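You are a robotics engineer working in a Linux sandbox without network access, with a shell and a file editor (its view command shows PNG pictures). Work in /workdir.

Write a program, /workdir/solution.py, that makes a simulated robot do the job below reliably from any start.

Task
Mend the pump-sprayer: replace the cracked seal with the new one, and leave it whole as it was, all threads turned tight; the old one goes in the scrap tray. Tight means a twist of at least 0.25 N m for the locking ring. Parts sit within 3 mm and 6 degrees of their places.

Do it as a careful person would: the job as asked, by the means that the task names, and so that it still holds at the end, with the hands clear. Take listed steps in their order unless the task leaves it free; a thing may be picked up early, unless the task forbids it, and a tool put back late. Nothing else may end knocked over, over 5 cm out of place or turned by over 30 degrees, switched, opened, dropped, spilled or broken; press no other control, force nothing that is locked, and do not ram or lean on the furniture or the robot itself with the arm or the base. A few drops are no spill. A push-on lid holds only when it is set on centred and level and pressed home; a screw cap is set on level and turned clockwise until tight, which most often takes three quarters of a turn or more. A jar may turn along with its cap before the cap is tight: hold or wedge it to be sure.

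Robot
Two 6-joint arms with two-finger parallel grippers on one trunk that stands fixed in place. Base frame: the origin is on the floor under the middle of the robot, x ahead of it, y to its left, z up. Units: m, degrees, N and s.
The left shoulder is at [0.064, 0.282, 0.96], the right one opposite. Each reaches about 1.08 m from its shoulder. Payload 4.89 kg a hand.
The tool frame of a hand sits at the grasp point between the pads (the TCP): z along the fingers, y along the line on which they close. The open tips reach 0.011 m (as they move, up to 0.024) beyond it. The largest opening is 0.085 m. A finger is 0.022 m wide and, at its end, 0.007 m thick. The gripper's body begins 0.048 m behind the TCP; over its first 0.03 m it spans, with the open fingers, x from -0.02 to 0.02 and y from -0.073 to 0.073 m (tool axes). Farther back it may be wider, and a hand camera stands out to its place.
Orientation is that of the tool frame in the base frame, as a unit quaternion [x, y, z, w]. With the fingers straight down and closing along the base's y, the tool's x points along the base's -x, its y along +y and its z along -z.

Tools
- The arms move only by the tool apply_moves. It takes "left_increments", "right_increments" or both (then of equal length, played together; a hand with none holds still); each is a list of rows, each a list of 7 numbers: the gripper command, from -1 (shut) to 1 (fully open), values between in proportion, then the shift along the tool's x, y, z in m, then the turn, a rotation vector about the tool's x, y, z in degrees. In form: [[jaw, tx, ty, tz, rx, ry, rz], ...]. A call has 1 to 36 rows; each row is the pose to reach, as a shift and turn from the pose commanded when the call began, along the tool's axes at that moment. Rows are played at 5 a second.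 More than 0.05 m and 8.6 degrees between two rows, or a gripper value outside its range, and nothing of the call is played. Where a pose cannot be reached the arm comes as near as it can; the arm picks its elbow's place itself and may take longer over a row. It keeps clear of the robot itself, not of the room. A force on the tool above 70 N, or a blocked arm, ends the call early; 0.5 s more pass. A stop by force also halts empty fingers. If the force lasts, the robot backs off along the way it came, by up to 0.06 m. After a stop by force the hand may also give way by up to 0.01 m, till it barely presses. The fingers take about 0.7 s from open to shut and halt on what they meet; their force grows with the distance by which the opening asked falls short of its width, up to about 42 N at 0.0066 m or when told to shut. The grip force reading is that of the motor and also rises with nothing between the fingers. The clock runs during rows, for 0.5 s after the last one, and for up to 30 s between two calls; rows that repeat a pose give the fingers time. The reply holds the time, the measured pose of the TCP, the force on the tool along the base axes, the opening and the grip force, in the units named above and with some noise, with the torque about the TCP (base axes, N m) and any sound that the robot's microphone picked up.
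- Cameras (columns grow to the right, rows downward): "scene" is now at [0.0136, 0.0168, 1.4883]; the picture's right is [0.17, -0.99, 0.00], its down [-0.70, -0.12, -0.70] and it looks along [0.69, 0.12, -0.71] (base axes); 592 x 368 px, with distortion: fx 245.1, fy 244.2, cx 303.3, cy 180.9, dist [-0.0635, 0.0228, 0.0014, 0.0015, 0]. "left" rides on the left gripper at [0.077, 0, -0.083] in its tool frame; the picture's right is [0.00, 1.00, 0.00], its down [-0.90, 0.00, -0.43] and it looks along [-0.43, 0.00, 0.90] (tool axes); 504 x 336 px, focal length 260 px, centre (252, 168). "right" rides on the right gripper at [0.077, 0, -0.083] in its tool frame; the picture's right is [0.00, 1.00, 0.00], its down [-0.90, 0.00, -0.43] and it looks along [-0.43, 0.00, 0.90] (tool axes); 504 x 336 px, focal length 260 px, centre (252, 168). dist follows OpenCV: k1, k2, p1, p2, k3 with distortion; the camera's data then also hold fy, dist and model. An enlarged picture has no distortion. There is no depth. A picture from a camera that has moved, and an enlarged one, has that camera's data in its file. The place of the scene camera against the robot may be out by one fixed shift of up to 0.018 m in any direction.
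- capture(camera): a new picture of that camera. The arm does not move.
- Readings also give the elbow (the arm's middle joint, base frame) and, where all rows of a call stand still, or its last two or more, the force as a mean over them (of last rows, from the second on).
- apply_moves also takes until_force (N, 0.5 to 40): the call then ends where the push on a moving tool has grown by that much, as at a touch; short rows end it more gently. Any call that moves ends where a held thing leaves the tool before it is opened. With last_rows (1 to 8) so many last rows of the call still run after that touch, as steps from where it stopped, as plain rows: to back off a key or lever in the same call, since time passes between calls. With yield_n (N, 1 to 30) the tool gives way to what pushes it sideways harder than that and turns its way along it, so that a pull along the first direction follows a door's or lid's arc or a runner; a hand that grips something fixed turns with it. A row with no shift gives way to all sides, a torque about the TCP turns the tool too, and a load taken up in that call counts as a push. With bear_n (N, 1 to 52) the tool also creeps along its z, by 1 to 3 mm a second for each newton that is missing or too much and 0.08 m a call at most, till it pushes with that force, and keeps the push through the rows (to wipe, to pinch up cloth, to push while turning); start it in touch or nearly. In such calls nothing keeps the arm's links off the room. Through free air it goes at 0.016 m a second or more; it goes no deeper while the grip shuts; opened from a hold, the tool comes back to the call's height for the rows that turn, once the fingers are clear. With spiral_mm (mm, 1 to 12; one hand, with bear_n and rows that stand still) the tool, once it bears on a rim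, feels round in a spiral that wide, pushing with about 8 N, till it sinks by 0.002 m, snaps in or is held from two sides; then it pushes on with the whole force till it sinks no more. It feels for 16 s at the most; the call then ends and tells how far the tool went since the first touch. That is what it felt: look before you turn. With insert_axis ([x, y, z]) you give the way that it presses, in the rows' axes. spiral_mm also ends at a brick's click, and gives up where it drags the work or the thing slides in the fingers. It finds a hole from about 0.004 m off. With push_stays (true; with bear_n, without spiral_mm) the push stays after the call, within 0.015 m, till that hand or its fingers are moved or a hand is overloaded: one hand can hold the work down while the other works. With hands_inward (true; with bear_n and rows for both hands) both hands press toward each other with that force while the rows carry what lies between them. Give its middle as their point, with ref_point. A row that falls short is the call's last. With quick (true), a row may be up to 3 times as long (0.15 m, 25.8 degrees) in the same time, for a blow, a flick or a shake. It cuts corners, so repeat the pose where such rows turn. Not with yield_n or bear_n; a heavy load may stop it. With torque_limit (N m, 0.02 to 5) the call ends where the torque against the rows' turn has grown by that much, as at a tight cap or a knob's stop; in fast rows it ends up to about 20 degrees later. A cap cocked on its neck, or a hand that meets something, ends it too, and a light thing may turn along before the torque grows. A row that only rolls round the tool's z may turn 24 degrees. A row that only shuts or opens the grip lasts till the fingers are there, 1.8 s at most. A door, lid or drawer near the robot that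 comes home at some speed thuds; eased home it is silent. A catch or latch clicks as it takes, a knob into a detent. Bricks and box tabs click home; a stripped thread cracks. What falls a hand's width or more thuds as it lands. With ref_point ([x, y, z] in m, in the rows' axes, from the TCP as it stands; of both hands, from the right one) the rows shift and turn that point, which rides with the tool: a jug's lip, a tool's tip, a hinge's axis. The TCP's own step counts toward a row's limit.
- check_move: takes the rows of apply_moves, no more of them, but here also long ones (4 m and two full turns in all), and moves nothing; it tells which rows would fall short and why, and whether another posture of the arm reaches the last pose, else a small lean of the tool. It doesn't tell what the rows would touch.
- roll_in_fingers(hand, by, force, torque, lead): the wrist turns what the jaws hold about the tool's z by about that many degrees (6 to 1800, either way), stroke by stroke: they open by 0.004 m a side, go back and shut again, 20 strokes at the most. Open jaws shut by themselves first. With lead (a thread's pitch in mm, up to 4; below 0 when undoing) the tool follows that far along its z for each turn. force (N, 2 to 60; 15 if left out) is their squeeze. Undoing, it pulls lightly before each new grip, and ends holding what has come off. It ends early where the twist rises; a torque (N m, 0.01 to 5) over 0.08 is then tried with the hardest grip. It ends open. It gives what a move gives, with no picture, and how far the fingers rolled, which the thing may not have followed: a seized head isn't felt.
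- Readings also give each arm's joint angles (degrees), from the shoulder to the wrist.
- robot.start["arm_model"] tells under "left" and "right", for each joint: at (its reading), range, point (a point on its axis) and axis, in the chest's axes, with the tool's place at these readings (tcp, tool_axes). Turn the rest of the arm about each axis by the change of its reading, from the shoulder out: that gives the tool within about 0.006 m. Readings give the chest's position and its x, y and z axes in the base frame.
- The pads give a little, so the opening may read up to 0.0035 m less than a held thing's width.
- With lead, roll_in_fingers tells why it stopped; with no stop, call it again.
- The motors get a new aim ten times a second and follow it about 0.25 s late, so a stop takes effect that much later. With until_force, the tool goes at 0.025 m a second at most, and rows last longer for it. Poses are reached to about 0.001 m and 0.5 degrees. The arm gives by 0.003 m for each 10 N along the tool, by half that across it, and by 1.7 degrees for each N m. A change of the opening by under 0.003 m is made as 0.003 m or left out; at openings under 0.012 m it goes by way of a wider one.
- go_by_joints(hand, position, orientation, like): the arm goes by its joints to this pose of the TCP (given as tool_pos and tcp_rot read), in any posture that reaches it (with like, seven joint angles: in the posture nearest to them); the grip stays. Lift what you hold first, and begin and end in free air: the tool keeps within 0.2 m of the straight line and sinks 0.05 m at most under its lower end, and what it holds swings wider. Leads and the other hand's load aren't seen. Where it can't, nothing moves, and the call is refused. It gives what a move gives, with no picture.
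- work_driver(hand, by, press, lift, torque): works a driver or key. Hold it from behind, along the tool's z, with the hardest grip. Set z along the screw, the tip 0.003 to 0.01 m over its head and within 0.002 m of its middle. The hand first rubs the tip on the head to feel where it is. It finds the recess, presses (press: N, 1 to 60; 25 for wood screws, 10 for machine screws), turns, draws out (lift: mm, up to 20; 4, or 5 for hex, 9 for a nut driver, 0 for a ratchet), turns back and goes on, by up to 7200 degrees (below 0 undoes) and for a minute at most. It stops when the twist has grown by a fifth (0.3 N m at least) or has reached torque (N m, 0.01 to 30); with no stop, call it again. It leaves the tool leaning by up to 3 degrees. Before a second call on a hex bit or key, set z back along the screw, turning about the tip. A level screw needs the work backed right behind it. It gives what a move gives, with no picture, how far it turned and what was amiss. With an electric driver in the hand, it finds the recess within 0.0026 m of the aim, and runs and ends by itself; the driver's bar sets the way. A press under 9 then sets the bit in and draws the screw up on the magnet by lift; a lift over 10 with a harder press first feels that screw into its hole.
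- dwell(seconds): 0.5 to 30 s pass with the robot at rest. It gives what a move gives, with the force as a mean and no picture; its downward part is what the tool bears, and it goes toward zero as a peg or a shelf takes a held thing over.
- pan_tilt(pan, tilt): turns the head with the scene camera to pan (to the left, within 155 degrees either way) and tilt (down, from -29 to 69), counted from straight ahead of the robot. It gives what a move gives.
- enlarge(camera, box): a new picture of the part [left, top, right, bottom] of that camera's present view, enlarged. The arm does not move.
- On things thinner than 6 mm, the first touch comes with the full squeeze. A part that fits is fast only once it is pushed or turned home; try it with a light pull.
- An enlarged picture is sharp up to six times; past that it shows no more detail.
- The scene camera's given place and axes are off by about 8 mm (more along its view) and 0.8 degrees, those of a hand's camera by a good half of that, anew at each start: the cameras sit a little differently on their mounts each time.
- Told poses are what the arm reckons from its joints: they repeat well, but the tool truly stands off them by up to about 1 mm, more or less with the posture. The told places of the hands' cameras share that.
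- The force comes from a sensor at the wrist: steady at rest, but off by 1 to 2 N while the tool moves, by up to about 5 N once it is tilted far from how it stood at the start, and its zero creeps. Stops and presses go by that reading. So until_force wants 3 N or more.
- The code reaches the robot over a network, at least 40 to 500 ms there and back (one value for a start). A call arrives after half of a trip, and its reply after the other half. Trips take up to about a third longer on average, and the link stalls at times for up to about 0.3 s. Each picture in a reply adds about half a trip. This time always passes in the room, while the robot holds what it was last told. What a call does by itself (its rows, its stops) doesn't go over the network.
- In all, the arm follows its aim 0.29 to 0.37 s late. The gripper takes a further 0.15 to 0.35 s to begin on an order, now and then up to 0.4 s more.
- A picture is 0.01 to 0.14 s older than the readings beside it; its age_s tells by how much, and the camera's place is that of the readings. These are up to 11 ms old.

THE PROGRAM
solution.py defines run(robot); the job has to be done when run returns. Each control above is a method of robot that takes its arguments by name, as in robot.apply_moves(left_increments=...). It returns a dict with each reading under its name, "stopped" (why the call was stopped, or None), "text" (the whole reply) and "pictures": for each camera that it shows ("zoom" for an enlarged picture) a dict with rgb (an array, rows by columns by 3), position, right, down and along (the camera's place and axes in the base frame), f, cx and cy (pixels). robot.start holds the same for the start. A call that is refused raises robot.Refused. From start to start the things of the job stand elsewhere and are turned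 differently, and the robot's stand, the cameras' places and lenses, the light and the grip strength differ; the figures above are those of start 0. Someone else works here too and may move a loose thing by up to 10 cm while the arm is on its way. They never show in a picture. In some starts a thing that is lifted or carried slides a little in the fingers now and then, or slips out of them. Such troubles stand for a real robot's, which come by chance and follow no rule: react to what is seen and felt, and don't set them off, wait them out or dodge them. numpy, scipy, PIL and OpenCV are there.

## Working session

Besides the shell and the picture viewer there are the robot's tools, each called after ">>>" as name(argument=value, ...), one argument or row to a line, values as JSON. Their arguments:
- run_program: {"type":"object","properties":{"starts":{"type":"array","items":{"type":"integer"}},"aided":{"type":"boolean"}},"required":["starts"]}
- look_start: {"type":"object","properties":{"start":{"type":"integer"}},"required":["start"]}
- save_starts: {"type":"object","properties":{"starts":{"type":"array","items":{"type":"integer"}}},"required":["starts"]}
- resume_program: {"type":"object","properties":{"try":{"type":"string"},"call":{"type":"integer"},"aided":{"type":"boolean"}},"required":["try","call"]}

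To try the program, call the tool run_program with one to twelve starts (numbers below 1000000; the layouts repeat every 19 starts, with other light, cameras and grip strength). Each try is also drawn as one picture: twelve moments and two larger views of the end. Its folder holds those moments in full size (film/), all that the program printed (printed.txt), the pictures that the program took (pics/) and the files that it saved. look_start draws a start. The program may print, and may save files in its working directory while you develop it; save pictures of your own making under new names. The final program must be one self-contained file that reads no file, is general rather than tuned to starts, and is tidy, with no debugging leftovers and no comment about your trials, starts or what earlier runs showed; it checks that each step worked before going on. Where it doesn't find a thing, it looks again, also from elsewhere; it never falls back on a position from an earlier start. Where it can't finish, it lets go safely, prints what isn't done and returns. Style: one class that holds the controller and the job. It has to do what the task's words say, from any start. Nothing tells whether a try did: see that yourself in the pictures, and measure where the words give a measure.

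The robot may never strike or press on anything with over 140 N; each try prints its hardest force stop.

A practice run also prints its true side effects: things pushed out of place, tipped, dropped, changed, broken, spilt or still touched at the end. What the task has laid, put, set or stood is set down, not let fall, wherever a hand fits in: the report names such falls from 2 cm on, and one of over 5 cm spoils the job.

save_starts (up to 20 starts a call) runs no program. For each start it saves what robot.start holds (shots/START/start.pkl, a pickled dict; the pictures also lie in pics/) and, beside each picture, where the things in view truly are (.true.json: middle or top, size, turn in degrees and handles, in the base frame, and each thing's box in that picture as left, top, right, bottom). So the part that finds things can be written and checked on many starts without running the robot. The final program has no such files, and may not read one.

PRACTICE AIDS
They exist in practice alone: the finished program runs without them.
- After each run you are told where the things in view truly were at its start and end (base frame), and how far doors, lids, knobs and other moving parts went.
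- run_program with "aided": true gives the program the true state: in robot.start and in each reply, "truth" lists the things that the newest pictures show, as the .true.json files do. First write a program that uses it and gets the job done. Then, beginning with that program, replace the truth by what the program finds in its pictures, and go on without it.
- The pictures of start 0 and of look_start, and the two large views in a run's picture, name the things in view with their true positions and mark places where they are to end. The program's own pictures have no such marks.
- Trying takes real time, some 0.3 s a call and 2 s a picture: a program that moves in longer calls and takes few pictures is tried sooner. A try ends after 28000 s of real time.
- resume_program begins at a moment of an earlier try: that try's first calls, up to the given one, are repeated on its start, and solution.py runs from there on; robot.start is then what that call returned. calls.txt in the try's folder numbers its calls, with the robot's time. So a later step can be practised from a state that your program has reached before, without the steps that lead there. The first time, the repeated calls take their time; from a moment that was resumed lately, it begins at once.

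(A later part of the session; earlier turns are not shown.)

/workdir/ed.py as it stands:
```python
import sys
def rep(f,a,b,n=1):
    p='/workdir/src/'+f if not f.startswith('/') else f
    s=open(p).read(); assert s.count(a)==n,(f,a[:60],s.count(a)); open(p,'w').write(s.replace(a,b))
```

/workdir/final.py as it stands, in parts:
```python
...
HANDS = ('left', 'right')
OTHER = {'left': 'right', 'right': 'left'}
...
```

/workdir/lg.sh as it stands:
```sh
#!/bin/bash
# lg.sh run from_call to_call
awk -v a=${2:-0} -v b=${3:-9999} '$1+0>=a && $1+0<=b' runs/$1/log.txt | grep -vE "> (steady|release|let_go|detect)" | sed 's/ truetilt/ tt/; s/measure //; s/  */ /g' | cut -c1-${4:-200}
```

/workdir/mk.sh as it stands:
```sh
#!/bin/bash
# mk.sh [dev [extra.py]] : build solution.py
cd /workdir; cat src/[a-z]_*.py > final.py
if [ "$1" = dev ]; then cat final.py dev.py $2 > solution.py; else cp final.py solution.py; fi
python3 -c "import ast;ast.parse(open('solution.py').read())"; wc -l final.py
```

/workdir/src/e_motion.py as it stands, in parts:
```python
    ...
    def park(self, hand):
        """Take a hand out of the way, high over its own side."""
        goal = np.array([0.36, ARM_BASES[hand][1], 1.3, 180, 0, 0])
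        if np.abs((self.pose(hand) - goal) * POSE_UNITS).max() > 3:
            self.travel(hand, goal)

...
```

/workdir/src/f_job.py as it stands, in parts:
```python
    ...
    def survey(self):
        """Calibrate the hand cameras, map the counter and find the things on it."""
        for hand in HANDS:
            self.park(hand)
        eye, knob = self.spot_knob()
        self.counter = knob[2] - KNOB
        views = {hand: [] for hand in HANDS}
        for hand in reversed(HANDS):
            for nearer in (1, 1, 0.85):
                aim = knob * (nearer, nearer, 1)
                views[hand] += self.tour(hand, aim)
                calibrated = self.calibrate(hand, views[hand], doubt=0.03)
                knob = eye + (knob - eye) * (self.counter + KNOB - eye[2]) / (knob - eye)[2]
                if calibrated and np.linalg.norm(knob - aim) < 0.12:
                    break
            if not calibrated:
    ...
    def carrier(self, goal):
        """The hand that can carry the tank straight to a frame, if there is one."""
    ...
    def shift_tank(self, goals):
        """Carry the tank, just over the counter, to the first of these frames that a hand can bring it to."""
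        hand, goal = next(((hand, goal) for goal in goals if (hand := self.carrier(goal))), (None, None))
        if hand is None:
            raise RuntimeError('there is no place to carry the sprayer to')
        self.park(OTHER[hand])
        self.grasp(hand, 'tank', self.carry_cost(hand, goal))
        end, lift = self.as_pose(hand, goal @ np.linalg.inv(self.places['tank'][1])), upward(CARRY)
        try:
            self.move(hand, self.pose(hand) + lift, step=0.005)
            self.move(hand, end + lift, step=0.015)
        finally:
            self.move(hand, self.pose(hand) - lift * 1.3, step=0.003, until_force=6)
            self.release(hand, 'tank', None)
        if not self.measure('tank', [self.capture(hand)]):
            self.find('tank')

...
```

```bash
cd /workdir && cat > tmp/p.py <<'EOF'
from ed import rep
rep('f_job.py','''        hand, goal = next(((hand, goal) for goal in goals if (hand := self.carrier(goal))), (None, None))
        if hand is None:
            raise RuntimeError('there is no place to carry the sprayer to')
        self.park(OTHER[hand])
''','''        for hand in HANDS:
            self.park(hand)
        hand, goal = next(((hand, goal) for goal in goals if (hand := self.carrier(goal))), (None, None))
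        if hand is None:
            raise RuntimeError('there is no place to carry the sprayer to')
''')
EOF
PYTHONPATH=. python3 tmp/p.py && ./mk.sh dev && time python3 mock.py runs/03[47]*/state_0*_make_room.pkl 2>&1 | cut -c1-250
```

```text
1525 final.py
The sprayer has its new seal and is whole again; the old seal is in the tray.
runs/034_start193/state_033_make_room.pkl 4s [619.5 -54.6] 15.0 ['right[ 550.   -10.  1', 'right[ 619.5  -54.6 1']
The sprayer has its new seal and is whole again; the old seal is in the tray.
runs/034_start204/state_046_make_room.pkl 5s [575.7 -10.4] -98.0 []
The sprayer has its new seal and is whole again; the old seal is in the tray.
runs/034_start205/state_033_make_room.pkl 4s [687.   23.5] 10.0 ['right[ 655.    65.  1', 'right[ 687.    23.5 1']
The sprayer has its new seal and is whole again; the old seal is in the tray.
runs/034_start209/state_033_make_room.pkl 3s [624.8  57.9] -60.0 ['right[ 670.    65.  1', 'right[ 624.8   57.9 1']
The sprayer has its new seal and is whole again; the old seal is in the tray.
runs/034_start221/state_033_make_room.pkl 5s [775.9 -58.9] -98.0 ['right[ 697.4   94.  1', 'right[ 773.2  -58.5 1']
The sprayer has its new seal and is whole again; the old seal is in the tray.
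runs/034_start222/state_033_make_room.pkl 4s [ 815.2 -141.2] -28.0 ['right[ 562.3  -84.4 1', 'right[ 812.6 -142.  1']
The sprayer has its new seal and is whole again; the old seal is in the tray.
runs/034_start224/state_033_make_room.pkl 4s [687.1  23.4] 10.0 ['right[ 655.    65.  1', 'right[ 687.1   23.4 1']
The sprayer has its new seal and is whole again; the old seal is in the tray.
runs/034_start227/state_033_make_room.pkl 3s [668.4 -14.4] -79.0 ['right[ 640.   -10.  1', 'right[ 668.4  -14.4 1']
The sprayer has its new seal and is whole again; the old seal is in the tray.
runs/037_start228/state_033_make_room.pkl 5s [625.4  58.2] -60.0 ['right[ 670.    65.  1', 'right[ 625.4   58.2 1']
The sprayer has its new seal and is whole again; the old seal is in the tray.
runs/037_start229/state_033_make_room.pkl 3s [678.1 -57.9] -69.0 ['right[ 640.   -10.  1', 'right[ 678.1  -57.9 1']
The sprayer has its new seal and is whole again; the old seal is in the tray.
runs/037_start230/state_033_make_room.pkl 6s [655.1   5. ] 0.0 ['right[ 670.    50.  1', 'right[ 655.1    5.  1']
The sprayer has its new seal and is whole again; the old seal is in the tray.
runs/037_start232/state_033_make_room.pkl 4s [728.4 -26.9] -23.0 ['right[ 697.2   94.7 1', 'right[ 726.6  -29.  1']
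The sprayer has its new seal and is whole again; the old seal is in the tray.
runs/037_start236/state_033_make_room.pkl 3s [598.9  29.7] -43.0 ['right[ 610.    80.  1', 'right[ 598.9   29.7 1']
The sprayer has its new seal and is whole again; the old seal is in the tray.
runs/037_start237/state_033_make_room.pkl 4s [ 688.7 -176.4] -31.0 ['right[ 640.     5.  1', 'right[ 688.7 -176.4 1']
The sprayer has its new seal and is whole again; the old seal is in the tray.
runs/037_start238/state_033_make_room.pkl 3s [685.4  36. ] -41.0 ['right[ 670.    35.  1', 'right[ 685.4   36.  1']
The sprayer has its new seal and is whole again; the old seal is in the tray.
runs/037_start239/state_033_make_room.pkl 4s [512.2 128.4] -47.0 ['right[ 595.   140.  1', 'right[ 512.2  128.4 1']
The sprayer has its new seal and is whole again; the old seal is in the tray.
runs/037_start240/state_033_make_room.pkl 4s [776.6 -58.3] -95.0 ['right[ 697.3   94.5 1', 'right[ 774.   -57.4 1']
The sprayer has its new seal and is whole again; the old seal is in the tray.
runs/037_start243/state_033_make_room.pkl 6s [687.   23.2] 10.0 ['right[ 655.    65.  1', 'right[ 687.    23.2 1']
real	1m16.136s
user	1m15.750s
sys	0m0.528s
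```

>>> run_program(
  starts=[240,205,202,243,229,222,224,239],
  aided=true,
)

```text
start 240: the program ran to its end; ended at 833 s after 319 calls; force stops 0; side effects: none; picture: runs/048_start240/film.png
truly, at the start (base frame, m): pump sprayer tank middle [0.776, -0.062, 0.985], turned -97.0 degrees; new seal middle [0.648, -0.076, 0.917], turned 110.0 degrees; pump barrel middle [0.777, -0.059, 1.036], turned -96.0 degrees; pump plunger middle [0.777, -0.059, 1.069], turned -97.0 degrees; locking ring middle [0.777, -0.059, 1.061], turned -97.0 degrees; scrap top [0.524, 0.033, 0.914], turned -48.0 degrees; parts block middle [0.568, 0.257, 0.935], turned -45.0 degrees; scrap tray middle [0.524, 0.033, 0.922], turned -48.0 degrees
truly, at the end (base frame, m): pump sprayer tank middle [0.774, -0.063, 0.985], turned -94.0 degrees; pump barrel middle [0.774, -0.059, 1.036], turned -49.0 degrees; pump plunger middle [0.774, -0.058, 1.069], turned -95.0 degrees; locking ring middle [0.774, -0.059, 1.061], turned -147.0 degrees; cracked seal middle [0.525, 0.027, 0.921], turned -94.0 degrees; scrap top [0.524, 0.033, 0.914], turned -48.0 degrees
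truly, parts that move: sink unit cupboard door turns from 0 (shut) to 94 (open) degrees: 0 at the start, 0 to 0 on the way, 0 at the end
The sprayer has its new seal and is whole again; the old seal is in the tray.

start 205: the program ran to its end; ended at 886 s after 317 calls; force stops 0; side effects: none; picture: runs/048_start205/film.png
truly, at the start (base frame, m): pump sprayer tank middle [0.691, 0.024, 0.985], turned 10.0 degrees; new seal middle [0.703, -0.077, 0.917], turned 143.0 degrees; pump barrel middle [0.687, 0.023, 1.036], turned 10.0 degrees; pump plunger middle [0.687, 0.023, 1.069], turned 10.0 degrees; locking ring middle [0.687, 0.023, 1.061], turned 10.0 degrees; scrap top [0.448, 0.046, 0.914], turned -44.0 degrees; scrap tray middle [0.448, 0.046, 0.922], turned -44.0 degrees; parts block middle [0.568, 0.186, 0.935], turned -45.0 degrees
truly, at the end (base frame, m): pump sprayer tank middle [0.688, 0.024, 0.985], turned 11.0 degrees; pump barrel middle [0.684, 0.022, 1.036], turned -65.0 degrees; pump plunger middle [0.683, 0.022, 1.069], turned 11.0 degrees; locking ring middle [0.684, 0.023, 1.061], turned 122.0 degrees; cracked seal middle [0.453, 0.043, 0.921], turned -90.0 degrees; scrap top [0.448, 0.046, 0.914], turned -44.0 degrees
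truly, parts that move: sink unit cupboard door turns from 0 (shut) to 94 (open) degrees: 0 at the start, 0 to 0 on the way, 0 at the end
The sprayer has its new seal and is whole again; the old seal is in the tray.

start 202: the program ran to its end; ended at 1601 s after 465 calls; force stops 0; side effects: none; picture: runs/048_start202/film.png
truly, at the start (base frame, m): pump sprayer tank middle [0.776, -0.062, 0.985], turned -97.0 degrees; new seal middle [0.648, -0.076, 0.917], turned 110.0 degrees; pump barrel middle [0.777, -0.059, 1.036], turned -96.0 degrees; pump plunger middle [0.777, -0.059, 1.069], turned -97.0 degrees; locking ring middle [0.777, -0.059, 1.061], turned -97.0 degrees; scrap top [0.524, 0.033, 0.914], turned -48.0 degrees; scrap tray middle [0.524, 0.033, 0.922], turned -48.0 degrees
truly, at the end (base frame, m): pump sprayer tank middle [0.703, 0.121, 0.985], turned -87.0 degrees; new seal middle [0.641, -0.039, 0.917], turned 105.0 degrees; pump barrel middle [0.587, 0.277, 0.967], turned -46.0 degrees; pump plunger middle [0.549, 0.237, 0.964], turned -76.0 degrees; locking ring middle [0.579, 0.141, 0.925], turned -100.0 degrees; cracked seal middle [0.522, 0.039, 0.921], turned -94.0 degrees; scrap top [0.524, 0.033, 0.914], turned -48.0 degrees
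truly, parts that move: sink unit cupboard door turns from 0 (shut) to 94 (open) degrees: 0 at the start, 0 to 0 on the way, 0 at the end
Trying again: the new seal does not go into its place.
Trying again: the new seal does not go into its place.
Trying again: the new seal does not go into its place.
Trying again: the new seal does not go into its place.
Trying again: the new seal does not go into its place.
Trying again: the new seal does not go into its place.
Stopped: the new seal does not go into its place. Not done: new seal to the tank, barrel to the tank, ring to the tank, plunger to the tank.

start 243: the program ran to its end; ended at 850 s after 330 calls; force stops 0; side effects: none; picture: runs/048_start243/film.png
truly, at the start (base frame, m): pump sprayer tank middle [0.691, 0.024, 0.985], turned 10.0 degrees; new seal middle [0.703, -0.077, 0.917], turned 143.0 degrees; pump barrel middle [0.687, 0.023, 1.036], turned 10.0 degrees; pump plunger middle [0.687, 0.023, 1.069], turned 10.0 degrees; locking ring middle [0.687, 0.023, 1.061], turned 10.0 degrees; scrap top [0.448, 0.046, 0.914], turned -44.0 degrees; parts block middle [0.568, 0.186, 0.935], turned -45.0 degrees; scrap tray middle [0.448, 0.046, 0.922], turned -44.0 degrees
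truly, at the end (base frame, m): pump sprayer tank middle [0.693, 0.024, 0.985], turned 10.0 degrees; pump barrel middle [0.689, 0.024, 1.036], turned -62.0 degrees; pump plunger middle [0.689, 0.025, 1.069], turned 10.0 degrees; locking ring middle [0.689, 0.024, 1.061], turned 120.0 degrees; cracked seal middle [0.449, 0.044, 0.921], turned -89.0 degrees; scrap top [0.443, 0.047, 0.914], turned -44.0 degrees
truly, parts that move: sink unit cupboard door turns from 0 (shut) to 94 (open) degrees: 0 at the start, 0 to 0 on the way, 0 at the end
The sprayer has its new seal and is whole again; the old seal is in the tray.

start 229: the program ran to its end; ended at 798 s after 321 calls; force stops 0; side effects: none; picture: runs/048_start229/film.png
truly, at the start (base frame, m): pump sprayer tank middle [0.679, -0.061, 0.985], turned -70.0 degrees; new seal middle [0.557, -0.116, 0.917], turned 121.0 degrees; pump barrel middle [0.678, -0.057, 1.036], turned -70.0 degrees; pump plunger middle [0.678, -0.057, 1.069], turned -70.0 degrees; locking ring middle [0.678, -0.057, 1.061], turned -70.0 degrees; scrap top [0.434, 0.041, 0.914], turned -69.0 degrees; parts block middle [0.532, 0.151, 0.935], turned -45.0 degrees; scrap tray middle [0.434, 0.041, 0.922], turned -69.0 degrees
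truly, at the end (base frame, m): pump sprayer tank middle [0.68, -0.061, 0.985], turned -69.0 degrees; pump barrel middle [0.679, -0.058, 1.036], turned -116.0 degrees; pump plunger middle [0.679, -0.058, 1.069], turned -69.0 degrees; locking ring middle [0.679, -0.057, 1.061], turned 8.0 degrees; cracked seal middle [0.432, 0.04, 0.921], turned -69.0 degrees; scrap top [0.434, 0.041, 0.914], turned -69.0 degrees
truly, parts that move: sink unit cupboard door turns from 0 (shut) to 94 (open) degrees: 0 at the start, 0 to 0 on the way, 0 at the end
The sprayer has its new seal and is whole again; the old seal is in the tray.

start 222: the program ran to its end; ended at 869 s after 334 calls; force stops 0; side effects: none; picture: runs/048_start222/film.png
truly, at the start (base frame, m): pump sprayer tank middle [0.82, -0.142, 0.985], turned -29.0 degrees; new seal middle [0.74, -0.132, 0.917], turned 127.0 degrees; pump barrel middle [0.816, -0.14, 1.036], turned -29.0 degrees; pump plunger middle [0.816, -0.14, 1.069], turned -29.0 degrees; locking ring middle [0.816, -0.14, 1.061], turned -29.0 degrees; scrap top [0.652, 0.066, 0.914], turned -44.0 degrees; parts block middle [0.603, 0.151, 0.935], turned -45.0 degrees; scrap tray middle [0.652, 0.066, 0.922], turned -44.0 degrees
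truly, at the end (base frame, m): pump sprayer tank middle [0.819, -0.147, 0.985], turned -31.0 degrees; new seal middle [0.816, -0.145, 1.061], turned 139.0 degrees; pump barrel middle [0.816, -0.144, 1.036], turned -94.0 degrees; pump plunger middle [0.816, -0.145, 1.069], turned -30.0 degrees; locking ring middle [0.816, -0.145, 1.061], turned 82.0 degrees; cracked seal middle [0.65, 0.071, 0.921], turned -88.0 degrees; scrap top [0.652, 0.065, 0.914], turned -44.0 degrees
truly, parts that move: sink unit cupboard door turns from 0 (shut) to 94 (open) degrees: 0 at the start, 0 to 0 on the way, 0 at the end
The sprayer has its new seal and is whole again; the old seal is in the tray.

start 224: the program ran to its end; ended at 1433 s after 521 calls; force stops 0; side effects: none; picture: runs/048_start224/film.png
truly, at the start (base frame, m): pump sprayer tank middle [0.691, 0.024, 0.985], turned 10.0 degrees; new seal middle [0.703, -0.077, 0.917], turned 143.0 degrees; pump barrel middle [0.687, 0.023, 1.036], turned 10.0 degrees; pump plunger middle [0.687, 0.023, 1.069], turned 10.0 degrees; locking ring middle [0.687, 0.023, 1.061], turned 10.0 degrees; scrap top [0.448, 0.046, 0.914], turned -44.0 degrees; parts block middle [0.568, 0.186, 0.935], turned -45.0 degrees; scrap tray middle [0.448, 0.046, 0.922], turned -44.0 degrees; leaflet middle [0.861, 0.204, 1.043], turned -43.0 degrees
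truly, at the end (base frame, m): pump sprayer tank middle [0.69, 0.022, 0.985], turned 10.0 degrees; pump barrel middle [0.687, 0.022, 1.036], turned -66.0 degrees; pump plunger middle [0.687, 0.023, 1.069], turned 10.0 degrees; locking ring middle [0.686, 0.022, 1.061], turned 176.0 degrees; cracked seal middle [0.449, 0.045, 0.921], turned -84.0 degrees; scrap top [0.443, 0.047, 0.914], turned -44.0 degrees
truly, parts that move: sink unit cupboard door turns from 0 (shut) to 94 (open) degrees: 0 at the start, 0 to 0 on the way, 0 at the end
Trying again: the left hand cannot get at the ring.
Trying again: there is no clear way for the left hand.
Trying again: there is no clear way for the left hand.
Trying again: the left hand cannot get at the ring.
Trying again: the ring does not sit right.
The sprayer has its new seal and is whole again; the old seal is in the tray.

start 239: the program ran to its end; ended at 996 s after 353 calls; force stops 0; side effects: none; picture: runs/048_start239/film.png
truly, at the start (base frame, m): pump sprayer tank middle [0.514, 0.126, 0.985], turned -48.0 degrees; new seal middle [0.501, 0.038, 0.917], turned 121.0 degrees; pump barrel middle [0.512, 0.128, 1.036], turned -48.0 degrees; pump plunger middle [0.512, 0.128, 1.069], turned -48.0 degrees; locking ring middle [0.512, 0.128, 1.061], turned -48.0 degrees; scrap top [0.332, 0.101, 0.914], turned -26.0 degrees; scrap tray middle [0.332, 0.101, 0.922], turned -26.0 degrees; parts block middle [0.426, 0.257, 0.935], turned -45.0 degrees
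truly, at the end (base frame, m): pump sprayer tank middle [0.513, 0.127, 0.985], turned -48.0 degrees; pump barrel middle [0.511, 0.129, 1.036], turned 130.0 degrees; pump plunger middle [0.511, 0.129, 1.069], turned 9.0 degrees; locking ring middle [0.511, 0.13, 1.061], turned 129.0 degrees; cracked seal middle [0.332, 0.101, 0.921], turned -86.0 degrees; scrap top [0.332, 0.101, 0.914], turned -27.0 degrees; parts block middle [0.427, 0.257, 0.935], turned -45.0 degrees
truly, parts that move: sink unit cupboard door turns from 0 (shut) to 94 (open) degrees: 0 at the start, 0 to 0 on the way, 0 at the end
Trying again: the left hand fell short of its aim.
Trying again: the left hand fell short of its aim.
The sprayer has its new seal and is whole again; the old seal is in the tray.
```

```bash
cd /workdir && grep -n "transfer\|RAISE" runs/048_start202/log.txt | cut -c1-150 | head -40; grep -n "transfer\|RAISE" runs/048_start224/log.txt | cut -c1-150; grep -n "transfer\|RAISE" runs/048_start239/log.txt | cut -c1-150
```

```text
57:  47  163.1  > transfer plunger block
87:  72  233.8  > transfer ring None
135: 116  373.0  > transfer barrel block
171: 142  428.2  > transfer old seal tray
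203: 167  490.1  > transfer new seal tank
242: 213  658.7    RAISE set_down RuntimeError('the new seal does not go into its place')
284: 258  816.9    RAISE set_down RuntimeError('the new seal does not go into its place')
330: 310 1020.0    RAISE set_down RuntimeError('the new seal does not go into its place')
374: 359 1202.3    RAISE set_down RuntimeError('the new seal does not go into its place')
418: 408 1385.8    RAISE set_down RuntimeError('the new seal does not go into its place')
462: 457 1570.2    RAISE set_down RuntimeError('the new seal does not go into its place')
463: 457 1570.2   RAISE transfer RuntimeError('the new seal does not go into its place')
57:  47  153.5  > transfer plunger block
87:  72  220.4  > transfer ring None
135: 116  349.6  > transfer barrel block
170: 141  396.2  > transfer old seal tray
202: 166  451.3  > transfer new seal tank
229: 190  497.8  > transfer barrel tank
252: 208  534.9  > transfer ring tank
273: 223  590.0     RAISE grasp RuntimeError('the left hand cannot get at the ring')
274: 223  590.0    RAISE take RuntimeError('the left hand cannot get at the ring')
295: 236  615.7     RAISE grasp RuntimeError('there is no clear way for the left hand')
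296: 236  615.7    RAISE take RuntimeError('there is no clear way for the left hand')
317: 249  648.5     RAISE grasp RuntimeError('there is no clear way for the left hand')
318: 249  648.5    RAISE take RuntimeError('there is no clear way for the left hand')
341: 265  699.1     RAISE grasp RuntimeError('the left hand cannot get at the ring')
342: 265  699.1    RAISE take RuntimeError('the left hand cannot get at the ring')
565: 488 1346.4  > transfer plunger tank
76:  68  211.8  > transfer plunger block
106:  92  275.3  > transfer ring None
158: 141  418.9  > transfer barrel block
185: 158  455.3    RAISE set_down RuntimeError('the left hand fell short of its aim')
189: 159  460.0    RAISE review RuntimeError('the left hand fell short of its aim')
220: 179  520.0  > transfer old seal tray
252: 204  578.1  > transfer new seal tank
280: 229  632.3  > transfer barrel tank
303: 247  672.8  > transfer ring tank
375: 320  910.0  > transfer plunger tank
```

```bash
cd /workdir && ./lg.sh 048_start202 167 260 220 | head -70
```

```text
 167 490.1 tray on None: ok e0.68 c0.80 at [522.8 37.9 909.3] lean 0.0 moved [-0. -0.1 -0.1] err [-1.2 4.9 -0.2] tt 0 
 167 490.1 old seal on tray: ok e0.71 c0.77 at [524. 39.1 909.3] lean 0.5 moved [ 0.1 0.1 -1.5] err [ 2.1 0. -4.7] tt 0 rel [ 0.1 -1.7 0. ] 
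 167 490.1 > transfer new seal tank
 167 490.1 > take new seal
 167 490.1 > grasp left new seal
 167 490.1 travel left [647.9 -77.1 981.8 184.7 0. 0. ]
 169 503.1 guarded left free short [ 0.1 -0.3 0.4] z 982.2 F [-0.2 -0.3 0.1]
 170 503.1 new seal on None: ok e1.00 c1.00 at [648.4 -77.2 908.2] lean 0.8 moved [ 0.5 -0. -2.6] err [ 0.5 -1.1 -1.8] tt 0 
 172 508.8 guarded left free short [0.2 0.1 0.3] z 935.9 F [0.2 0.4 0.2]
 173 508.8 new seal on None: ok e0.97 c1.00 at [648.9 -77.1 908.7] lean 0.7 moved [0.5 0.1 0.5] err [ 0.9 -1.1 -1.3] tt 0 
 175 513.5 grip left 0.03 -> 0.0332 N 5.6 F [-0.3 0.1 1.6]
 175 513.5 lift [0.0, 0.0, 30.0]
 176 516.5 guarded left free short [ 0. 0.3 -0.2] z 965.4 F [ 0. 0.3 -0.4]
 177 516.5 new seal on left: ok e0.91 c1.00 at [647.2 -77.9 940.3] lean 1.3 moved [-1.8 -1.2 0.9] err [ 0.3 -0.9 0.2] tt 0 rel [ 1.4 -0.8 25.2] w 32.7 N 5.5
 177 516.5 > set_down left new seal tank
 177 516.5 travel left [ 723.9 100.1 1108.8 188.9 1. 0. ]
 179 524.6 guarded left free short [-0.4 -0.6 0.5] z 1109.3 F [-0.1 0.2 0. ]
 180 524.6 tank on None: ok e0.82 c0.88 at [699.2 95.2 908.9] lean 0.0 moved [ 0.8 0. -1.9] err [ 0.7 -1.2 -1.1] tt 0 yawerr -1.0 p0.77 
 181 524.6 new seal on left: ok e0.92 c1.00 at [ 722. 98.4 1084.8] lean 0.5 moved [-0.8 -0.1 0.6] err [-1. -1.6 0.8] tt 1 rel [ 2.2 -0.8 24.5] w 32.7 N 5.7
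 183 530.3 guarded left stop short [-0.4 0. 12.1] z 1083.3 F [-0.6 0.6 0.1]
 184 547.9 !! apply_moves ['the left tool went since the first touch: [0.0014, 0.0003, 0.001]']
 185 550.0 travel left [ 725.2 100.1 1108.2 188.9 1.6 0.1]
 187 551.7 tank on None: ok e0.90 c0.88 at [698.4 96.5 908.9] lean 0.0 moved [-0.8 1.3 0.1] err [ 1. -1. -1.1] tt 0 yawerr 1.0 p0.77 
 188 551.7 new seal on left: ok e0.96 c1.00 at [ 723.5 99.2 1083.9] lean 1.7 moved [-0.4 -0.2 0.2] err [-0.8 -1.8 0.9] tt 4 rel [ 2.6 -0.9 24.3] w 32.7 N 5.6
 190 557.5 guarded left stop short [-0.8 -0.2 12.1] z 1083.0 F [-0.8 0.6 1.2]
 191 575.2 !! apply_moves ['the left tool went since the first touch: [0.0014, -0.0032, 0.0022]']
 192 577.2 travel left [ 725.5 101.6 1107.9 188.8 0.1 -0. ]
 194 578.8 tank on None: ok e0.87 c0.89 at [698.2 97.4 908.8] lean 0.0 moved [-0.2 0.9 -0.1] err [ 0.8 -1.1 -1.2] tt 0 yawerr -0.0 p0.77 
 195 578.8 new seal on left: ok e0.93 c1.00 at [ 723.6 100.2 1083.7] lean 0.5 moved [0.5 0.1 0.2] err [-0.4 -1.8 1.7] tt 3 rel [ 2.1 -0.9 24.1] w 32.7 N 5.0
 197 584.7 guarded left stop short [-0.6 -0.3 12.3] z 1083.0 F [-0.4 0.3 0.7]
 198 602.3 !! apply_moves ['the left tool went since the first touch: [0.002, -0.0017, 0.001]']
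 199 604.4 travel left [ 725. 102.5 1107.7 188.8 -0.4 0. ]
 201 606.1 tank on None: ok e0.91 c0.88 at [698.4 98.8 908.9] lean 0.0 moved [0.2 1.4 0.1] err [ 0.9 -0.7 -1.1] tt 0 yawerr -0.0 p0.76 
 202 606.1 new seal on left: ok e0.93 c1.00 at [ 722.4 100.9 1083.9] lean 0.8 moved [-0. -0.2 0.2] err [-0.7 -1.1 0.9] tt 3 rel [ 2.1 -1.1 23.9] w 32.7 N 5.3
 204 611.9 guarded left stop short [ 0.4 0. 12.7] z 1083.1 F [-0.4 0.6 1. ]
 205 629.5 !! apply_moves ['the left tool went since the first touch: [-0.0002, -0.0029, 0.0012]']
 206 631.6 travel left [ 725.5 104. 1107.4 188.8 -1.1 -0.1]
 208 633.3 tank on None: ok e0.92 c0.89 at [697.3 99.5 908.9] lean 0.0 moved [-1. 0.7 -0. ] err [ 0.9 -1. -1.1] tt 0 yawerr -0.0 p0.76 
 209 633.3 new seal on left: ok e0.98 c0.98 at [ 722.9 102.8 1082.9] lean 4.6 moved [0.4 0.1 0. ] err [-0.6 -1.2 0.9] tt 7 rel [ 1.8 -1.1 23.8] w 32.7 N 5.9
 211 639.0 guarded left stop short [ 0. 0. 13.9] z 1084.0 F [-0.2 0.6 0.6]
 212 656.6 !! apply_moves ['the left tool went since the first touch: [0.0013, -0.0003, 0.0]']
 213 658.7 RAISE set_down RuntimeError('the new seal does not go into its place')
 213 658.7 > review
 213 658.7 travel left [ 613.9 141.5 1269.6 153.3 0. 0. ]
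 215 664.4 travel left [ 613.9 141.5 1269.6 78.3 0. 0. ]
 217 668.5 travel left [ 542.4 177.4 1269.6 123.3 -22. 0. ]
 219 671.9 travel left [ 435.2 231.3 1229.6 153.3 20. 0. ]
 221 676.0 travel left [ 613.9 141.5 1269.6 228.3 0. 0. ]
 223 681.0 travel left [ 542.4 177.4 1269.6 263.3 -15. 0. ]
 225 684.3 travel left [ 360. 420. 1300. 180. 0. 0.]
 226 689.2 tank on None: ok e0.75 c0.83 at [697.7 100.1 910.6] lean 0.0 moved [0.4 0.6 1.7] err [ 0.3 -1.3 0.6] tt 0 yawerr 0.1 p0.60 
 226 689.2 tank on None: ok e0.75 c0.83 at [697.8 100.1 910.6] lean 0.0 moved [ 0. 0. -0.] err [ 0.3 -1.3 0.6] tt 0 yawerr 0.2 p0.60 
 226 689.2 ring on tank: FAIL e0.00 c-1.00 at [ 697.8 100.1 1045.6] lean 0.0 moved [0. 0. 0.] err [118.8 -40.9 135.6] tt 0 rel [ 0. -0. 135.] 
 226 689.2 ring on None: ok e0.86 c0.82 at [579.7 139.5 909.8] lean 0.0 moved [ 0.2 -0.2 0.2] err [ 0.7 -1.5 -0.2] tt 0 
 226 689.2 block on None: ok e0.79 c0.87 at [568. 255. 910.] lean 0.0 moved [ 0.2 -0.4 0.5] err [-0. -2. 0.] tt 0 
 226 689.2 tray on None: ok e0.88 c0.77 at [521.4 35.5 910.9] lean 0.0 moved [-1.3 -2.3 1.6] err [-2.6 2.5 1.4] tt 0 
 226 689.2 > make_room
 226 689.2 > set_down left new seal tank
 226 689.2 travel left [ 726.9 98.1 1107.1 174.1 -6. -0.3]
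 228 706.9 guarded left free short [-0. -0.1 -0.3] z 1106.8 F [-0.1 0.5 -0.1]
 229 706.9 tank on None: ok e0.78 c0.86 at [697.9 100.6 909.1] lean 0.0 moved [ 0.2 0.5 -1.5] err [ 0.5 -0.8 -0.9] tt 0 yawerr 0.2 p0.74 
 230 706.9 new seal on left: ok e0.93 c0.96 at [ 722.6 97.5 1082.6] lean 4.4 moved [ 0.1 -0.1 -0.7] err [-0.9 -1.6 1.5] tt 4 rel [ 1.6 -1.1 24.6] w 32.7 N 6.0
 232 712.6 guarded left stop short [-0.5 0. 12.4] z 1083.5 F [-0.7 1. 1.7]
 233 730.2 !! apply_moves ['the left tool went since the first touch: [0.002, -0.0002, 0.0005]']
 234 732.3 travel left [ 725.2 98.8 1108.1 174.1 -1.8 -0.2]
 236 734.0 tank on None: ok e0.68 c0.87 at [698.9 102.6 908.9] lean 0.0 moved [ 1. 2. -0.2] err [ 1.5 -0.9 -1.1] tt 0 yawerr 3.2 p0.76 
 237 734.0 new seal on left: ok e0.91 c1.00 at [ 722.5 98.2 1083.9] lean 0.8 moved [ 0. -0.1 0.6] err [-0.4 -0.7 1.9] tt 2 rel [ 1.6 -1.2 24. ] w 32.7 N 5.1
 239 739.8 guarded left stop short [ 0.1 -0.1 13.6] z 1084.2 F [ 0. 0.6 -0.2]
 240 757.6 !! apply_moves ['the left tool went since the first touch: [0.0027, -0.0018, -0.0002]']
 241 759.7 travel left [ 725.9 100.9 1107.6 174. -1. -0.2]
```

```bash
cd /workdir && ./lg.sh 048_start224 208 345 200 | head -130
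```

```text
 208 534.9 tank on None: ok e0.77 c0.85 at [655.7 66.6 910.6] lean 0.0 moved [0.4 0.4 0. ] err [0.5 0.3 0.6] tt 0 yawerr -0.6 p0.72 
 208 534.9 barrel on tank: ok e0.88 c0.99 at [656. 67.3 986.2] lean 0.4 moved [0.3 0.2 0.2] err [-0.1 -0. 2.2] tt 0 rel [-0.7 0. 75.6] 
 208 534.9 > transfer ring tank
 208 534.9 > make_room
 208 534.9 travel right [ 601.5 -85.3 1028.7 250.4 55. -0. ]
 210 549.5 guarded right free short [ 0.5 -0.7 -0. ] z 1028.7 F [0.8 0.1 1.5]
 211 549.5 tank on None: ok e0.66 c0.81 at [655.5 65.9 910.1] lean 0.0 moved [-0.3 -0.7 -0.5] err [ 0.3 -0.4 0.1] tt 0 yawerr -1.0 p0.72 
 213 555.7 guarded right free short [ 0.1 0.2 -0.6] z 987.5 F [ 1.1 -0.3 0.9]
 214 558.2 grip right 0.0 -> 0.0177 N 22.9 F [ 1.5 -0.8 1. ]
 214 558.2 > take ring
 214 558.2 > grasp left ring
 214 558.2 travel left [760.2 19.3 980.6 314.7 0. 0. ]
 216 571.0 guarded left free short [0.4 0.3 0.4] z 981.0 F [0.1 0.1 1.7]
 217 571.0 ring on None: FAIL e0.10 c-1.00 at [760.2 19.1 911.6] lean 0.7 moved [0. 0. 0.] err [48.2 23.3 1.6] tt 0 
 217 571.0 > find ring
 217 571.0 travel left [ 598.1 111.9 1270.6 150.2 0. 0. ]
 220 580.5 travel left [ 598.1 111.9 1270.6 75.2 0. 0. ]
 222 584.0 tank on None: ok e0.73 c0.91 at [655.1 66.9 910.8] lean 0.0 moved [-0.3 1. 0.7] err [-0.1 0.6 0.8] tt 0 yawerr -0.5 p0.68 
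 222 584.0 ring on tank: FAIL e0.05 c-1.00 at [ 655.1 66.9 1046.6] lean 0.0 moved [0. 0. 0.] err [-56.9 70.9 136.6] tt 0 rel [ 0. -0. 135.8] 
 222 584.0 ring on None: ok e0.84 c0.94 at [712.3 -5.2 910.5] lean 0.0 moved [-0.3 3.8 -0.1] err [ 0.3 -1.2 0.5] tt 0 
 222 584.0 travel left [ 360. 420. 1300. 180. 0. 0.]
 223 590.0 RAISE grasp RuntimeError('the left hand cannot get at the ring')
 223 590.0 RAISE take RuntimeError('the left hand cannot get at the ring')
 223 590.0 > review
 223 590.0 travel left [ 593.2 103.6 1270.6 149.3 0. 0. ]
 225 593.9 travel left [ 593.2 103.6 1270.6 74.3 0. 0. ]
 227 597.6 travel left [ 524.4 144.4 1270.6 119.3 -22. 0. ]
 229 600.6 travel left [ 421.2 205.7 1230.6 149.3 20. 0. ]
 231 604.1 travel left [ 593.2 103.6 1270.6 224.3 0. 0. ]
 233 608.6 travel left [ 524.4 144.4 1270.6 259.3 -15. 0. ]
 235 611.4 travel left [ 360. 420. 1300. 180. 0. 0.]
 236 615.7 tank on None: ok e0.74 c0.91 at [655.2 66.8 911.1] lean 0.0 moved [ 0.1 -0.1 0.2] err [0.1 0.4 1.1] tt 0 yawerr 1.3 p0.66 
 236 615.7 tank on None: ok e0.74 c0.91 at [655.2 66.8 911.1] lean 0.0 moved [-0. 0. 0.1] err [0.1 0.4 1.1] tt 0 yawerr 1.3 p0.66 
 236 615.7 ring on tank: FAIL e0.02 c-1.00 at [ 655.2 66.8 1046.6] lean 0.0 moved [0. 0. 0.] err [-56.8 70.8 136.6] tt 0 rel [ 0. 0. 135.5] 
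 236 615.7 ring on None: ok e0.89 c0.93 at [712.3 -4.7 910.8] lean 0.0 moved [-0.2 -0. 0.2] err [ 0.3 -0.7 0.8] tt 0 
 236 615.7 block on None: ok e0.88 c0.93 at [568.4 186.3 911.3] lean 0.0 moved [ 0.6 -0.2 0.6] err [0.4 0.3 1.3] tt 0 
 236 615.7 tray on None: ok e0.89 c0.80 at [447.5 44.1 911.3] lean 0.0 moved [-1. -2.1 0.6] err [ 4.5 -2.9 1.8] tt 0 
 236 615.7 > make_room
 236 615.7 > take ring
 236 615.7 > grasp left ring
 236 615.7 travel left [715.1 -5. 979.4 -4.9 18. 0. ]
 236 615.7 RAISE grasp RuntimeError('there is no clear way for the left hand')
 236 615.7 RAISE take RuntimeError('there is no clear way for the left hand')
 236 615.7 > review
 236 615.7 travel left [ 593.2 103.6 1270.6 149.3 0. 0. ]
 238 626.6 travel left [ 593.2 103.6 1270.6 74.3 0. 0. ]
 240 630.4 travel left [ 524.4 144.4 1270.6 119.3 -22. 0. ]
 242 633.3 travel left [ 421.2 205.6 1230.6 149.3 20. 0. ]
 244 637.1 travel left [ 593.2 103.6 1270.6 224.3 0. 0. ]
 246 641.4 travel left [ 524.4 144.4 1270.6 259.3 -15. 0. ]
 248 644.1 travel left [ 360. 420. 1300. 180. 0. 0.]
 249 648.5 tank on None: ok e0.74 c0.91 at [655.2 66.9 911. ] lean 0.0 moved [-0. 0.2 -0.1] err [0.1 0.6 1. ] tt 0 yawerr 1.4 p0.66 
 249 648.5 tank on None: ok e0.75 c0.91 at [655.2 66.9 911. ] lean 0.0 moved [ 0. -0. 0.] err [0.1 0.6 1. ] tt 0 yawerr 1.3 p0.66 
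 249 648.5 ring on tank: FAIL e0.03 c-1.00 at [ 655.2 66.9 1046.6] lean 0.0 moved [0. 0. 0.] err [-56.8 70.9 136.6] tt 0 rel [ 0. 0. 135.6] 
 249 648.5 ring on None: ok e0.90 c0.95 at [712.3 -4.6 910.9] lean 0.0 moved [-0.1 0.2 0.3] err [ 0.3 -0.6 0.9] tt 0 
 249 648.5 block on None: ok e0.90 c0.93 at [568.4 186.4 911.1] lean 0.0 moved [-0. 0.1 -0.3] err [0.4 0.4 1.1] tt 0 
 249 648.5 tray on None: ok e0.89 c0.80 at [447.4 44.2 911.4] lean 0.0 moved [-0. 0. 0.] err [ 4.4 -2.8 1.9] tt 0 
 249 648.5 > make_room
 249 648.5 > take ring
 249 648.5 > grasp left ring
 249 648.5 travel left [715.1 -4.8 979.4 -5.1 18. 0. ]
 249 648.5 RAISE grasp RuntimeError('there is no clear way for the left hand')
 249 648.5 RAISE take RuntimeError('there is no clear way for the left hand')
 249 648.5 > review
 249 648.5 travel left [ 593.2 103.7 1270.6 149.3 0. 0. ]
 251 658.9 travel left [ 593.2 103.7 1270.6 74.3 0. 0. ]
 253 662.6 travel left [ 524.4 144.5 1270.6 119.3 -22. 0. ]
 255 665.6 travel left [ 421.2 205.7 1230.6 149.3 20. 0. ]
 257 669.4 travel left [ 593.2 103.7 1270.6 224.3 0. 0. ]
 259 673.7 travel left [ 524.4 144.5 1270.6 259.3 -15. 0. ]
 261 676.4 travel left [ 360. 420. 1300. 180. 0. 0.]
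 262 680.7 tank on None: ok e0.74 c0.91 at [655.3 66.7 910.9] lean 0.0 moved [ 0.1 -0.2 -0.2] err [0.2 0.4 0.9] tt 0 yawerr 1.4 p0.66 
 262 680.7 tank on None: ok e0.74 c0.91 at [655.3 66.7 910.9] lean 0.0 moved [-0. -0. 0.] err [0.2 0.4 0.9] tt 0 yawerr 1.4 p0.66 
 262 680.7 ring on tank: FAIL e0.03 c-1.00 at [ 655.3 66.7 1046.6] lean 0.0 moved [0. 0. 0.] err [-56.7 70.7 136.6] tt 0 rel [ 0. 0. 135.7] 
 262 680.7 ring on None: ok e0.89 c0.92 at [712.5 -4.6 910.9] lean 0.0 moved [0. 0. 0.3] err [ 0.5 -0.6 0.9] tt 0 
 262 680.7 block on None: ok e0.89 c0.93 at [568.6 186.2 911.2] lean 0.0 moved [ 0.1 -0.2 0.1] err [0.6 0.2 1.2] tt 0 
 262 680.7 tray on None: ok e0.89 c0.80 at [447.5 44.1 911.3] lean 0.0 moved [ 0.1 -0. -0. ] err [ 4.5 -2.9 1.8] tt 0 
 262 680.7 > make_room
 262 680.7 > take ring
 262 680.7 > grasp left ring
 262 680.7 travel left [714. -4.8 979.8 -6. 10. 0. ]
 264 699.1 guarded left free short [0.8 0.1 0.3] z 980.1 F [-0.5 0.1 1.1]
 265 699.1 ring on None: ok e0.86 c0.88 at [710.8 -4.3 911.7] lean 0.7 moved [-1.7 0.3 0.7] err [-1.3 -0.2 1.7] tt 0 
 265 699.1 RAISE grasp RuntimeError('the left hand cannot get at the ring')
 265 699.1 RAISE take RuntimeError('the left hand cannot get at the ring')
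 265 699.1 > review
 265 699.1 travel left [ 593.2 103.6 1270.6 149.3 0. 0. ]
 267 707.0 travel left [ 593.2 103.6 1270.6 74.3 0. 0. ]
 269 710.6 travel left [ 524.4 144.4 1270.6 119.3 -22. 0. ]
 271 713.5 travel left [ 421.2 205.7 1230.6 149.3 20. 0. ]
 273 717.0 travel left [ 593.2 103.6 1270.6 224.3 0. 0. ]
 275 721.3 travel left [ 524.4 144.4 1270.6 259.3 -15. 0. ]
 277 724.0 travel left [ 360. 420. 1300. 180. 0. 0.]
 278 728.3 tank on None: ok e0.75 c0.91 at [655.2 66.6 911.1] lean 0.0 moved [-0.1 -0.1 0.3] err [0.1 0.3 1.1] tt 0 yawerr 1.0 p0.66 
 278 728.3 tank on None: ok e0.75 c0.91 at [655.2 66.6 911.1] lean 0.0 moved [ 0. -0. -0.] err [0.1 0.3 1.1] tt 0 yawerr 1.0 p0.66 
 278 728.3 ring on tank: FAIL e0.02 c-1.00 at [ 655.2 66.6 1046.6] lean 0.0 moved [0. 0. 0.] err [-56.8 70.6 136.6] tt 0 rel [ 0. -0. 135.5] 
 278 728.3 ring on None: ok e0.88 c0.94 at [712.2 -4.6 910.9] lean 0.0 moved [0.1 0.1 0.3] err [ 0.2 -0.6 0.9] tt 0 
 278 728.3 block on None: ok e0.90 c0.94 at [568.4 186.3 911.1] lean 0.0 moved [-0.1 0.1 -0. ] err [0.4 0.3 1.1] tt 0 
 278 728.3 tray on None: ok e0.89 c0.81 at [447.4 44.1 911.3] lean 0.0 moved [-0.1 -0. -0. ] err [ 4.4 -2.9 1.8] tt 0 
 278 728.3 > make_room
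 278 728.3 > take ring
 279 737.9 grip right 0.06 -> 0.0605 N 0.0 F [ 1.2 -0.2 0.4]
 280 740.0 travel right [ 360. -420. 1300. 180. 0. 0.]
 281 745.4 > grasp right ring
 281 745.4 travel right [713.2 -5.8 979.8 311. 10. 0. ]
 283 758.7 guarded right free short [ 0.3 -0.7 0.4] z 980.2 F [-0.2 0.9 0.3]
 284 758.7 ring on None: ok e0.90 c0.97 at [710.6 -4.1 911.8] lean 0.9 moved [-1.5 0.5 0.9] err [-1.3 0.1 1.8] tt 0 
 286 763.9 guarded right free short [-0.1 0. 0.8] z 936.5 F [ 0.2 0.4 -0.1]
 287 763.9 ring on None: ok e0.96 c0.99 at [710.9 -3.9 911.6] lean 0.8 moved [ 0.2 0.2 -0.2] err [-1.1 0.3 1.6] tt 0 
 289 767.9 grip right 0.0 -> 0.0567 N 22.8 F [0.2 0.5 0. ]
 289 767.9 lift [0.0, 0.0, 30.0]
 290 770.8 guarded right free short [ 0. -0.1 -0.1] z 965.4 F [-0.2 0.4 -0.7]
 291 770.8 ring on right: ok e0.96 c0.99 at [711.3 -3.5 941.9] lean 0.6 moved [0.5 0.3 0.4] err [0.2 0.6 1.9] tt 0 rel [ 2.1 -0.3 23.5] w 56.7 N 22.2
 291 770.8 > set_down right ring tank
 291 770.8 travel right [ 640.1 83.8 1126.3 310.8 10.3 -0.3]
 293 774.5 tank on None: ok e0.79 c0.97 at [655.5 66.5 910.8] lean 0.0 moved [ 0.3 -0.2 -0.3] err [0.4 0.1 0.8] tt 0 yawerr 1.0 p0.85 
 294 774.5 ring on right: ok e0.89 c0.98 at [ 636.9 85.5 1102.4] lean 0.4 moved [-0.6 0.4 -0.6] err [-1.1 1.4 1.4] tt 1 rel [ 1.5 -0.1 24.2] w 56.7 N 22.7
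 296 779.7 guarded right stop short [ 0.1 0.3 29.4] z 1093.1 F [ 0.4 -0.7 -0.5]
 297 791.8 !! apply_moves ['the right tool went since the first touch: [0.0016, 0.0006, -0.0075]', 'stopped in row 3 (right hand): it sank and bears again, or is held from two sides; the commanded pos
 299 794.6 guarded right stop short [ 0.2 -0.2 21.8] z 1085.5 F [-0.2 -0.6 0.7]
 300 812.0 !! apply_moves ['the right tool went since the first touch: [-0.0011, -0.0015, 0.0005]']
 301 814.3 travel right [ 640.9 83.3 1126.7 310.8 9.9 -0.1]
 303 819.0 guarded right free short [-0.4 0.2 0.2] z 1126.9 F [ 0.3 -0.4 0.2]
 304 819.0 tank on None: ok e0.70 c0.98 at [655.9 67. 910.4] lean 0.0 moved [ 0.3 0.5 -0.4] err [-0.3 -1.3 0.4] tt 0 yawerr 1.0 p0.87 
 305 819.0 ring on right: ok e0.88 c0.96 at [ 638.2 86.1 1103.5] lean 11.0 moved [-0.6 0.5 0.7] err [-0.9 -0. 1.2] tt 12 rel [ 0.6 0. 23.7] w 56.7 N 22.1
 305 819.0 travel right [ 638.8 86.7 1125.8 310.8 -1. 0.2]
 307 821.6 tank on None: ok e0.84 c0.93 at [655.7 66.8 910.4] lean 0.0 moved [-0.2 -0.2 -0. ] err [-0.4 -1.5 0.4] tt 0 yawerr 1.0 p0.82 
 308 821.6 ring on right: ok e0.91 c0.98 at [ 640.4 86.3 1102.7] lean 0.4 moved [-0.2 0.4 -0.1] err [-0.6 1.2 1.7] tt 1 rel [ 0.2 -0.1 23.7] w 56.7 N 22.9
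 310 826.8 guarded right stop short [ 0.6 0.1 29.1] z 1092.4 F [-0.1 0.3 -0.7]
 311 833.8 !! apply_moves ['the right tool went since the first touch: [-0.0003, 0.003, -0.0134]', 'stopped in row 3 (right hand): it sank and bears again, or is held from two sides; the commanded pos
```

```bash
cd /workdir && ./lg.sh 048_start239 150 180 260 | head -60; sed -n '157,161p' runs/048_start239/calls.txt | cut -c1-300
```

```text
 150 436.5 old seal on tank: ok e0.96 c0.99 at [ 580.6 155.2 1054.3] lean 0.1 moved [-0.5 0.6 -0. ] err [0.6 0.2 0.3] tt 0 rel [ -0.7 -0.4 144. ] 
 150 436.5 lift [0.26, 0.46, 15.7]
 151 439.3 guarded left free short [-0.3 -0.5 -0.2] z 1144.4 F [ 0.3 0.1 -0.3]
 152 439.3 old seal on tank: ok e0.94 c0.94 at [ 581. 154.9 1054.2] lean 0.1 moved [ 0.4 -0.2 -0.1] err [ 1. -0.1 0.2] tt 0 rel [ -0.4 -0.1 143.9] 
 152 439.3 lift [0.54, 0.47, 15.2]
 153 442.0 guarded left free short [ 0.5 -0.4 0.1] z 1159.7 F [-0.2 -0.2 -0.4]
 154 442.0 old seal on tank: ok e0.88 c0.91 at [ 581.2 155.1 1054.2] lean 0.0 moved [ 0.2 0.1 -0.1] err [1.2 0.1 0.2] tt 0 rel [ -0.5 0.1 143.8] 
 154 442.0 lift [-0.11, 0.2, 35.14]
 155 445.7 guarded left free short [-0.2 0.1 -0. ] z 1194.8 F [ 0.1 0. -0.3]
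 156 445.7 old seal on tank: ok e0.95 c1.00 at [ 580.7 154.8 1054.2] lean 0.1 moved [-0.5 -0.3 0. ] err [ 0.7 -0.2 0.2] tt 0 rel [ -0.3 -0.4 143.8] 
 157 445.7 barrel on left: ok e0.98 c1.00 at [ 582.1 155.1 1080. ] lean 0.3 moved [0.9 0.2 0.6] err [ 1.8 -0.1 1. ] tt 0 rel [ 0.3 0.6 114.8] w 26.8 N 42.0
 157 445.7 > set_down left barrel block
 157 445.7 travel left [ 425.8 264.6 1086. 29.7 0.4 0.1]
 158 455.3 RAISE set_down RuntimeError('the left hand fell short of its aim')
 158 455.3 > review
 158 455.3 travel left [ 581.1 154.5 1270.1 153. 0. 0. ]
 159 460.0 !! apply_moves ['left hand out of reach, approached as far as the arm can: row 19 (row 19: joint 3 at its end (1 is at the shoulder); short by 0.029 m and 7.0 degrees)']
 159 460.0 RAISE review RuntimeError('the left hand fell short of its aim')
 159 460.0 > review
 159 460.0 travel left [ 402.9 245.3 1230.1 153. 20. 0. ]
 161 470.9 guarded left free short [ 0.4 -0.7 -0.3] z 1229.8 F [-0.3 0.1 -0.4]
 162 470.9 travel left [ 581.1 154.5 1270.1 228. 0. 0. ]
 164 475.8 travel left [ 509.9 190.9 1270.1 263. -15. 0. ]
 166 478.7 travel left [ 360. 420. 1300. 180. 0. 0.]
 167 483.6 tank on None: ok e0.71 c0.86 at [580.4 154.7 910.8] lean 0.0 moved [-0.8 0.1 0.4] err [0.8 0.2 0.8] tt 0 yawerr 0.3 p0.67 
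 167 483.6 tank on None: ok e0.72 c0.86 at [580.4 154.8 910.8] lean 0.0 moved [0.1 0.1 0.1] err [0.9 0.3 0.8] tt 0 yawerr 0.4 p0.67 
 167 483.6 ring on tank: FAIL e0.00 c-1.00 at [ 580.4 154.8 1046.1] lean 0.0 moved [0. 0. 0.] err [-149.6 148.8 136.1] tt 0 rel [ -0. -0. 135.3] 
 167 483.6 ring on None: ok e0.82 c0.80 at [731.7 4.7 910. ] lean 0.0 moved [-0.8 -0.6 -0.1] err [ 1.7 -1.3 -0. ] tt 0 
 167 483.6 block on None: ok e0.90 c0.93 at [427.3 256.8 910.1] lean 0.0 moved [-0. 0. 0.9] err [ 1.3 -0.2 0.1] tt 0 
 167 483.6 tray on None: ok e0.94 c0.98 at [333.1 101.3 910. ] lean 0.0 moved [ 0.3 0. -0.1] err [1.1 0.3 0.5] tt 0 
 167 483.6 tank on None: ok e0.72 c0.86 at [580.4 154.8 910.8] lean 0.0 moved [-0. -0. 0.] err [0.9 0.3 0.8] tt 0 yawerr 0.3 p0.67 
 167 483.6 new seal on tank: FAIL e0.00 c-1.00 at [ 580.4 154.8 1054.1] lean 0.0 moved [0. 0. 0.] err [ 79.4 116.8 144.1] tt 0 rel [ -0. -0. 143.3] 
 167 483.6 new seal on None: ok e0.92 c1.00 at [501.8 37.4 910. ] lean 0.0 moved [ 0.3 0.2 -0.1] err [ 0.8 -0.6 -0. ] tt 0 
 167 483.6 > make_room
 167 483.6 > set_down left barrel block
 167 483.6 travel left [ 468.4 288.7 1086.9 210.2 0.4 0.1]
 169 500.2 guarded left free short [-0.7 0.1 -0.2] z 1086.7 F [ 0.4 -0.1 -0.2]
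 170 500.2 block on None: ok e0.83 c0.97 at [427.1 256.5 909.9] lean 0.0 moved [-0.2 -0.3 -0.2] err [ 1.1 -0.5 -0.1] tt 0 
 171 500.2 barrel on left: ok e0.87 c0.90 at [473.5 291.1 972.8] lean 2.4 moved [6.2 2.3 0.9] err [ 0.4 -0.7 0.8] tt 3 rel [ -6.3 -0.5 113.9] w 26.0 N 41.8
 173 505.2 guarded left stop short [-0.1 0.1 43.7] z 1065.8 F [ 0.3 -0.4 1.3]
 174 513.0 !! apply_moves ['the left tool went since the first touch: [0.0008, -0.0016, -0.0357]', 'stopped in row 3 (left hand): it sank and bears again, or is held from two sides; the commanded pose is now the measured one']
 176 515.9 guarded left stop short [ 0.1 -0.1 7.8] z 1029.9 F [0. 0.2 0.6]
 177 518.1 grip left 0.046 -> 0.046 N 0.1 F [-0.2 -0.1 0.3]
 179 520.0 block on None: ok e0.89 c0.88 at [427.1 257.2 910.1] lean 0.0 moved [0.1 0.6 0.2] err [0.1 0.2 0.1] tt 0 
 179 520.0 barrel on block: ok e0.97 c0.86 at [447.5 276. 916. ] lean 0.1 moved [ 0.6 -0.3 -0. ] err [ 0.5 -0.1 1. ] tt 0 rel [27.7 -1.4 5.9] 
 179 520.0 > transfer old seal tray
 179 520.0 > take old seal
 179 520.0 > grasp left old seal
 179 520.0 travel left [ 570.2 167.7 1128.2 217.3 0. -0. ]
157 446.7 s enlarge
158 455.3 s apply_moves
159 460.0 s apply_moves
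160 463.5 s apply_moves
161 470.9 s apply_moves
```

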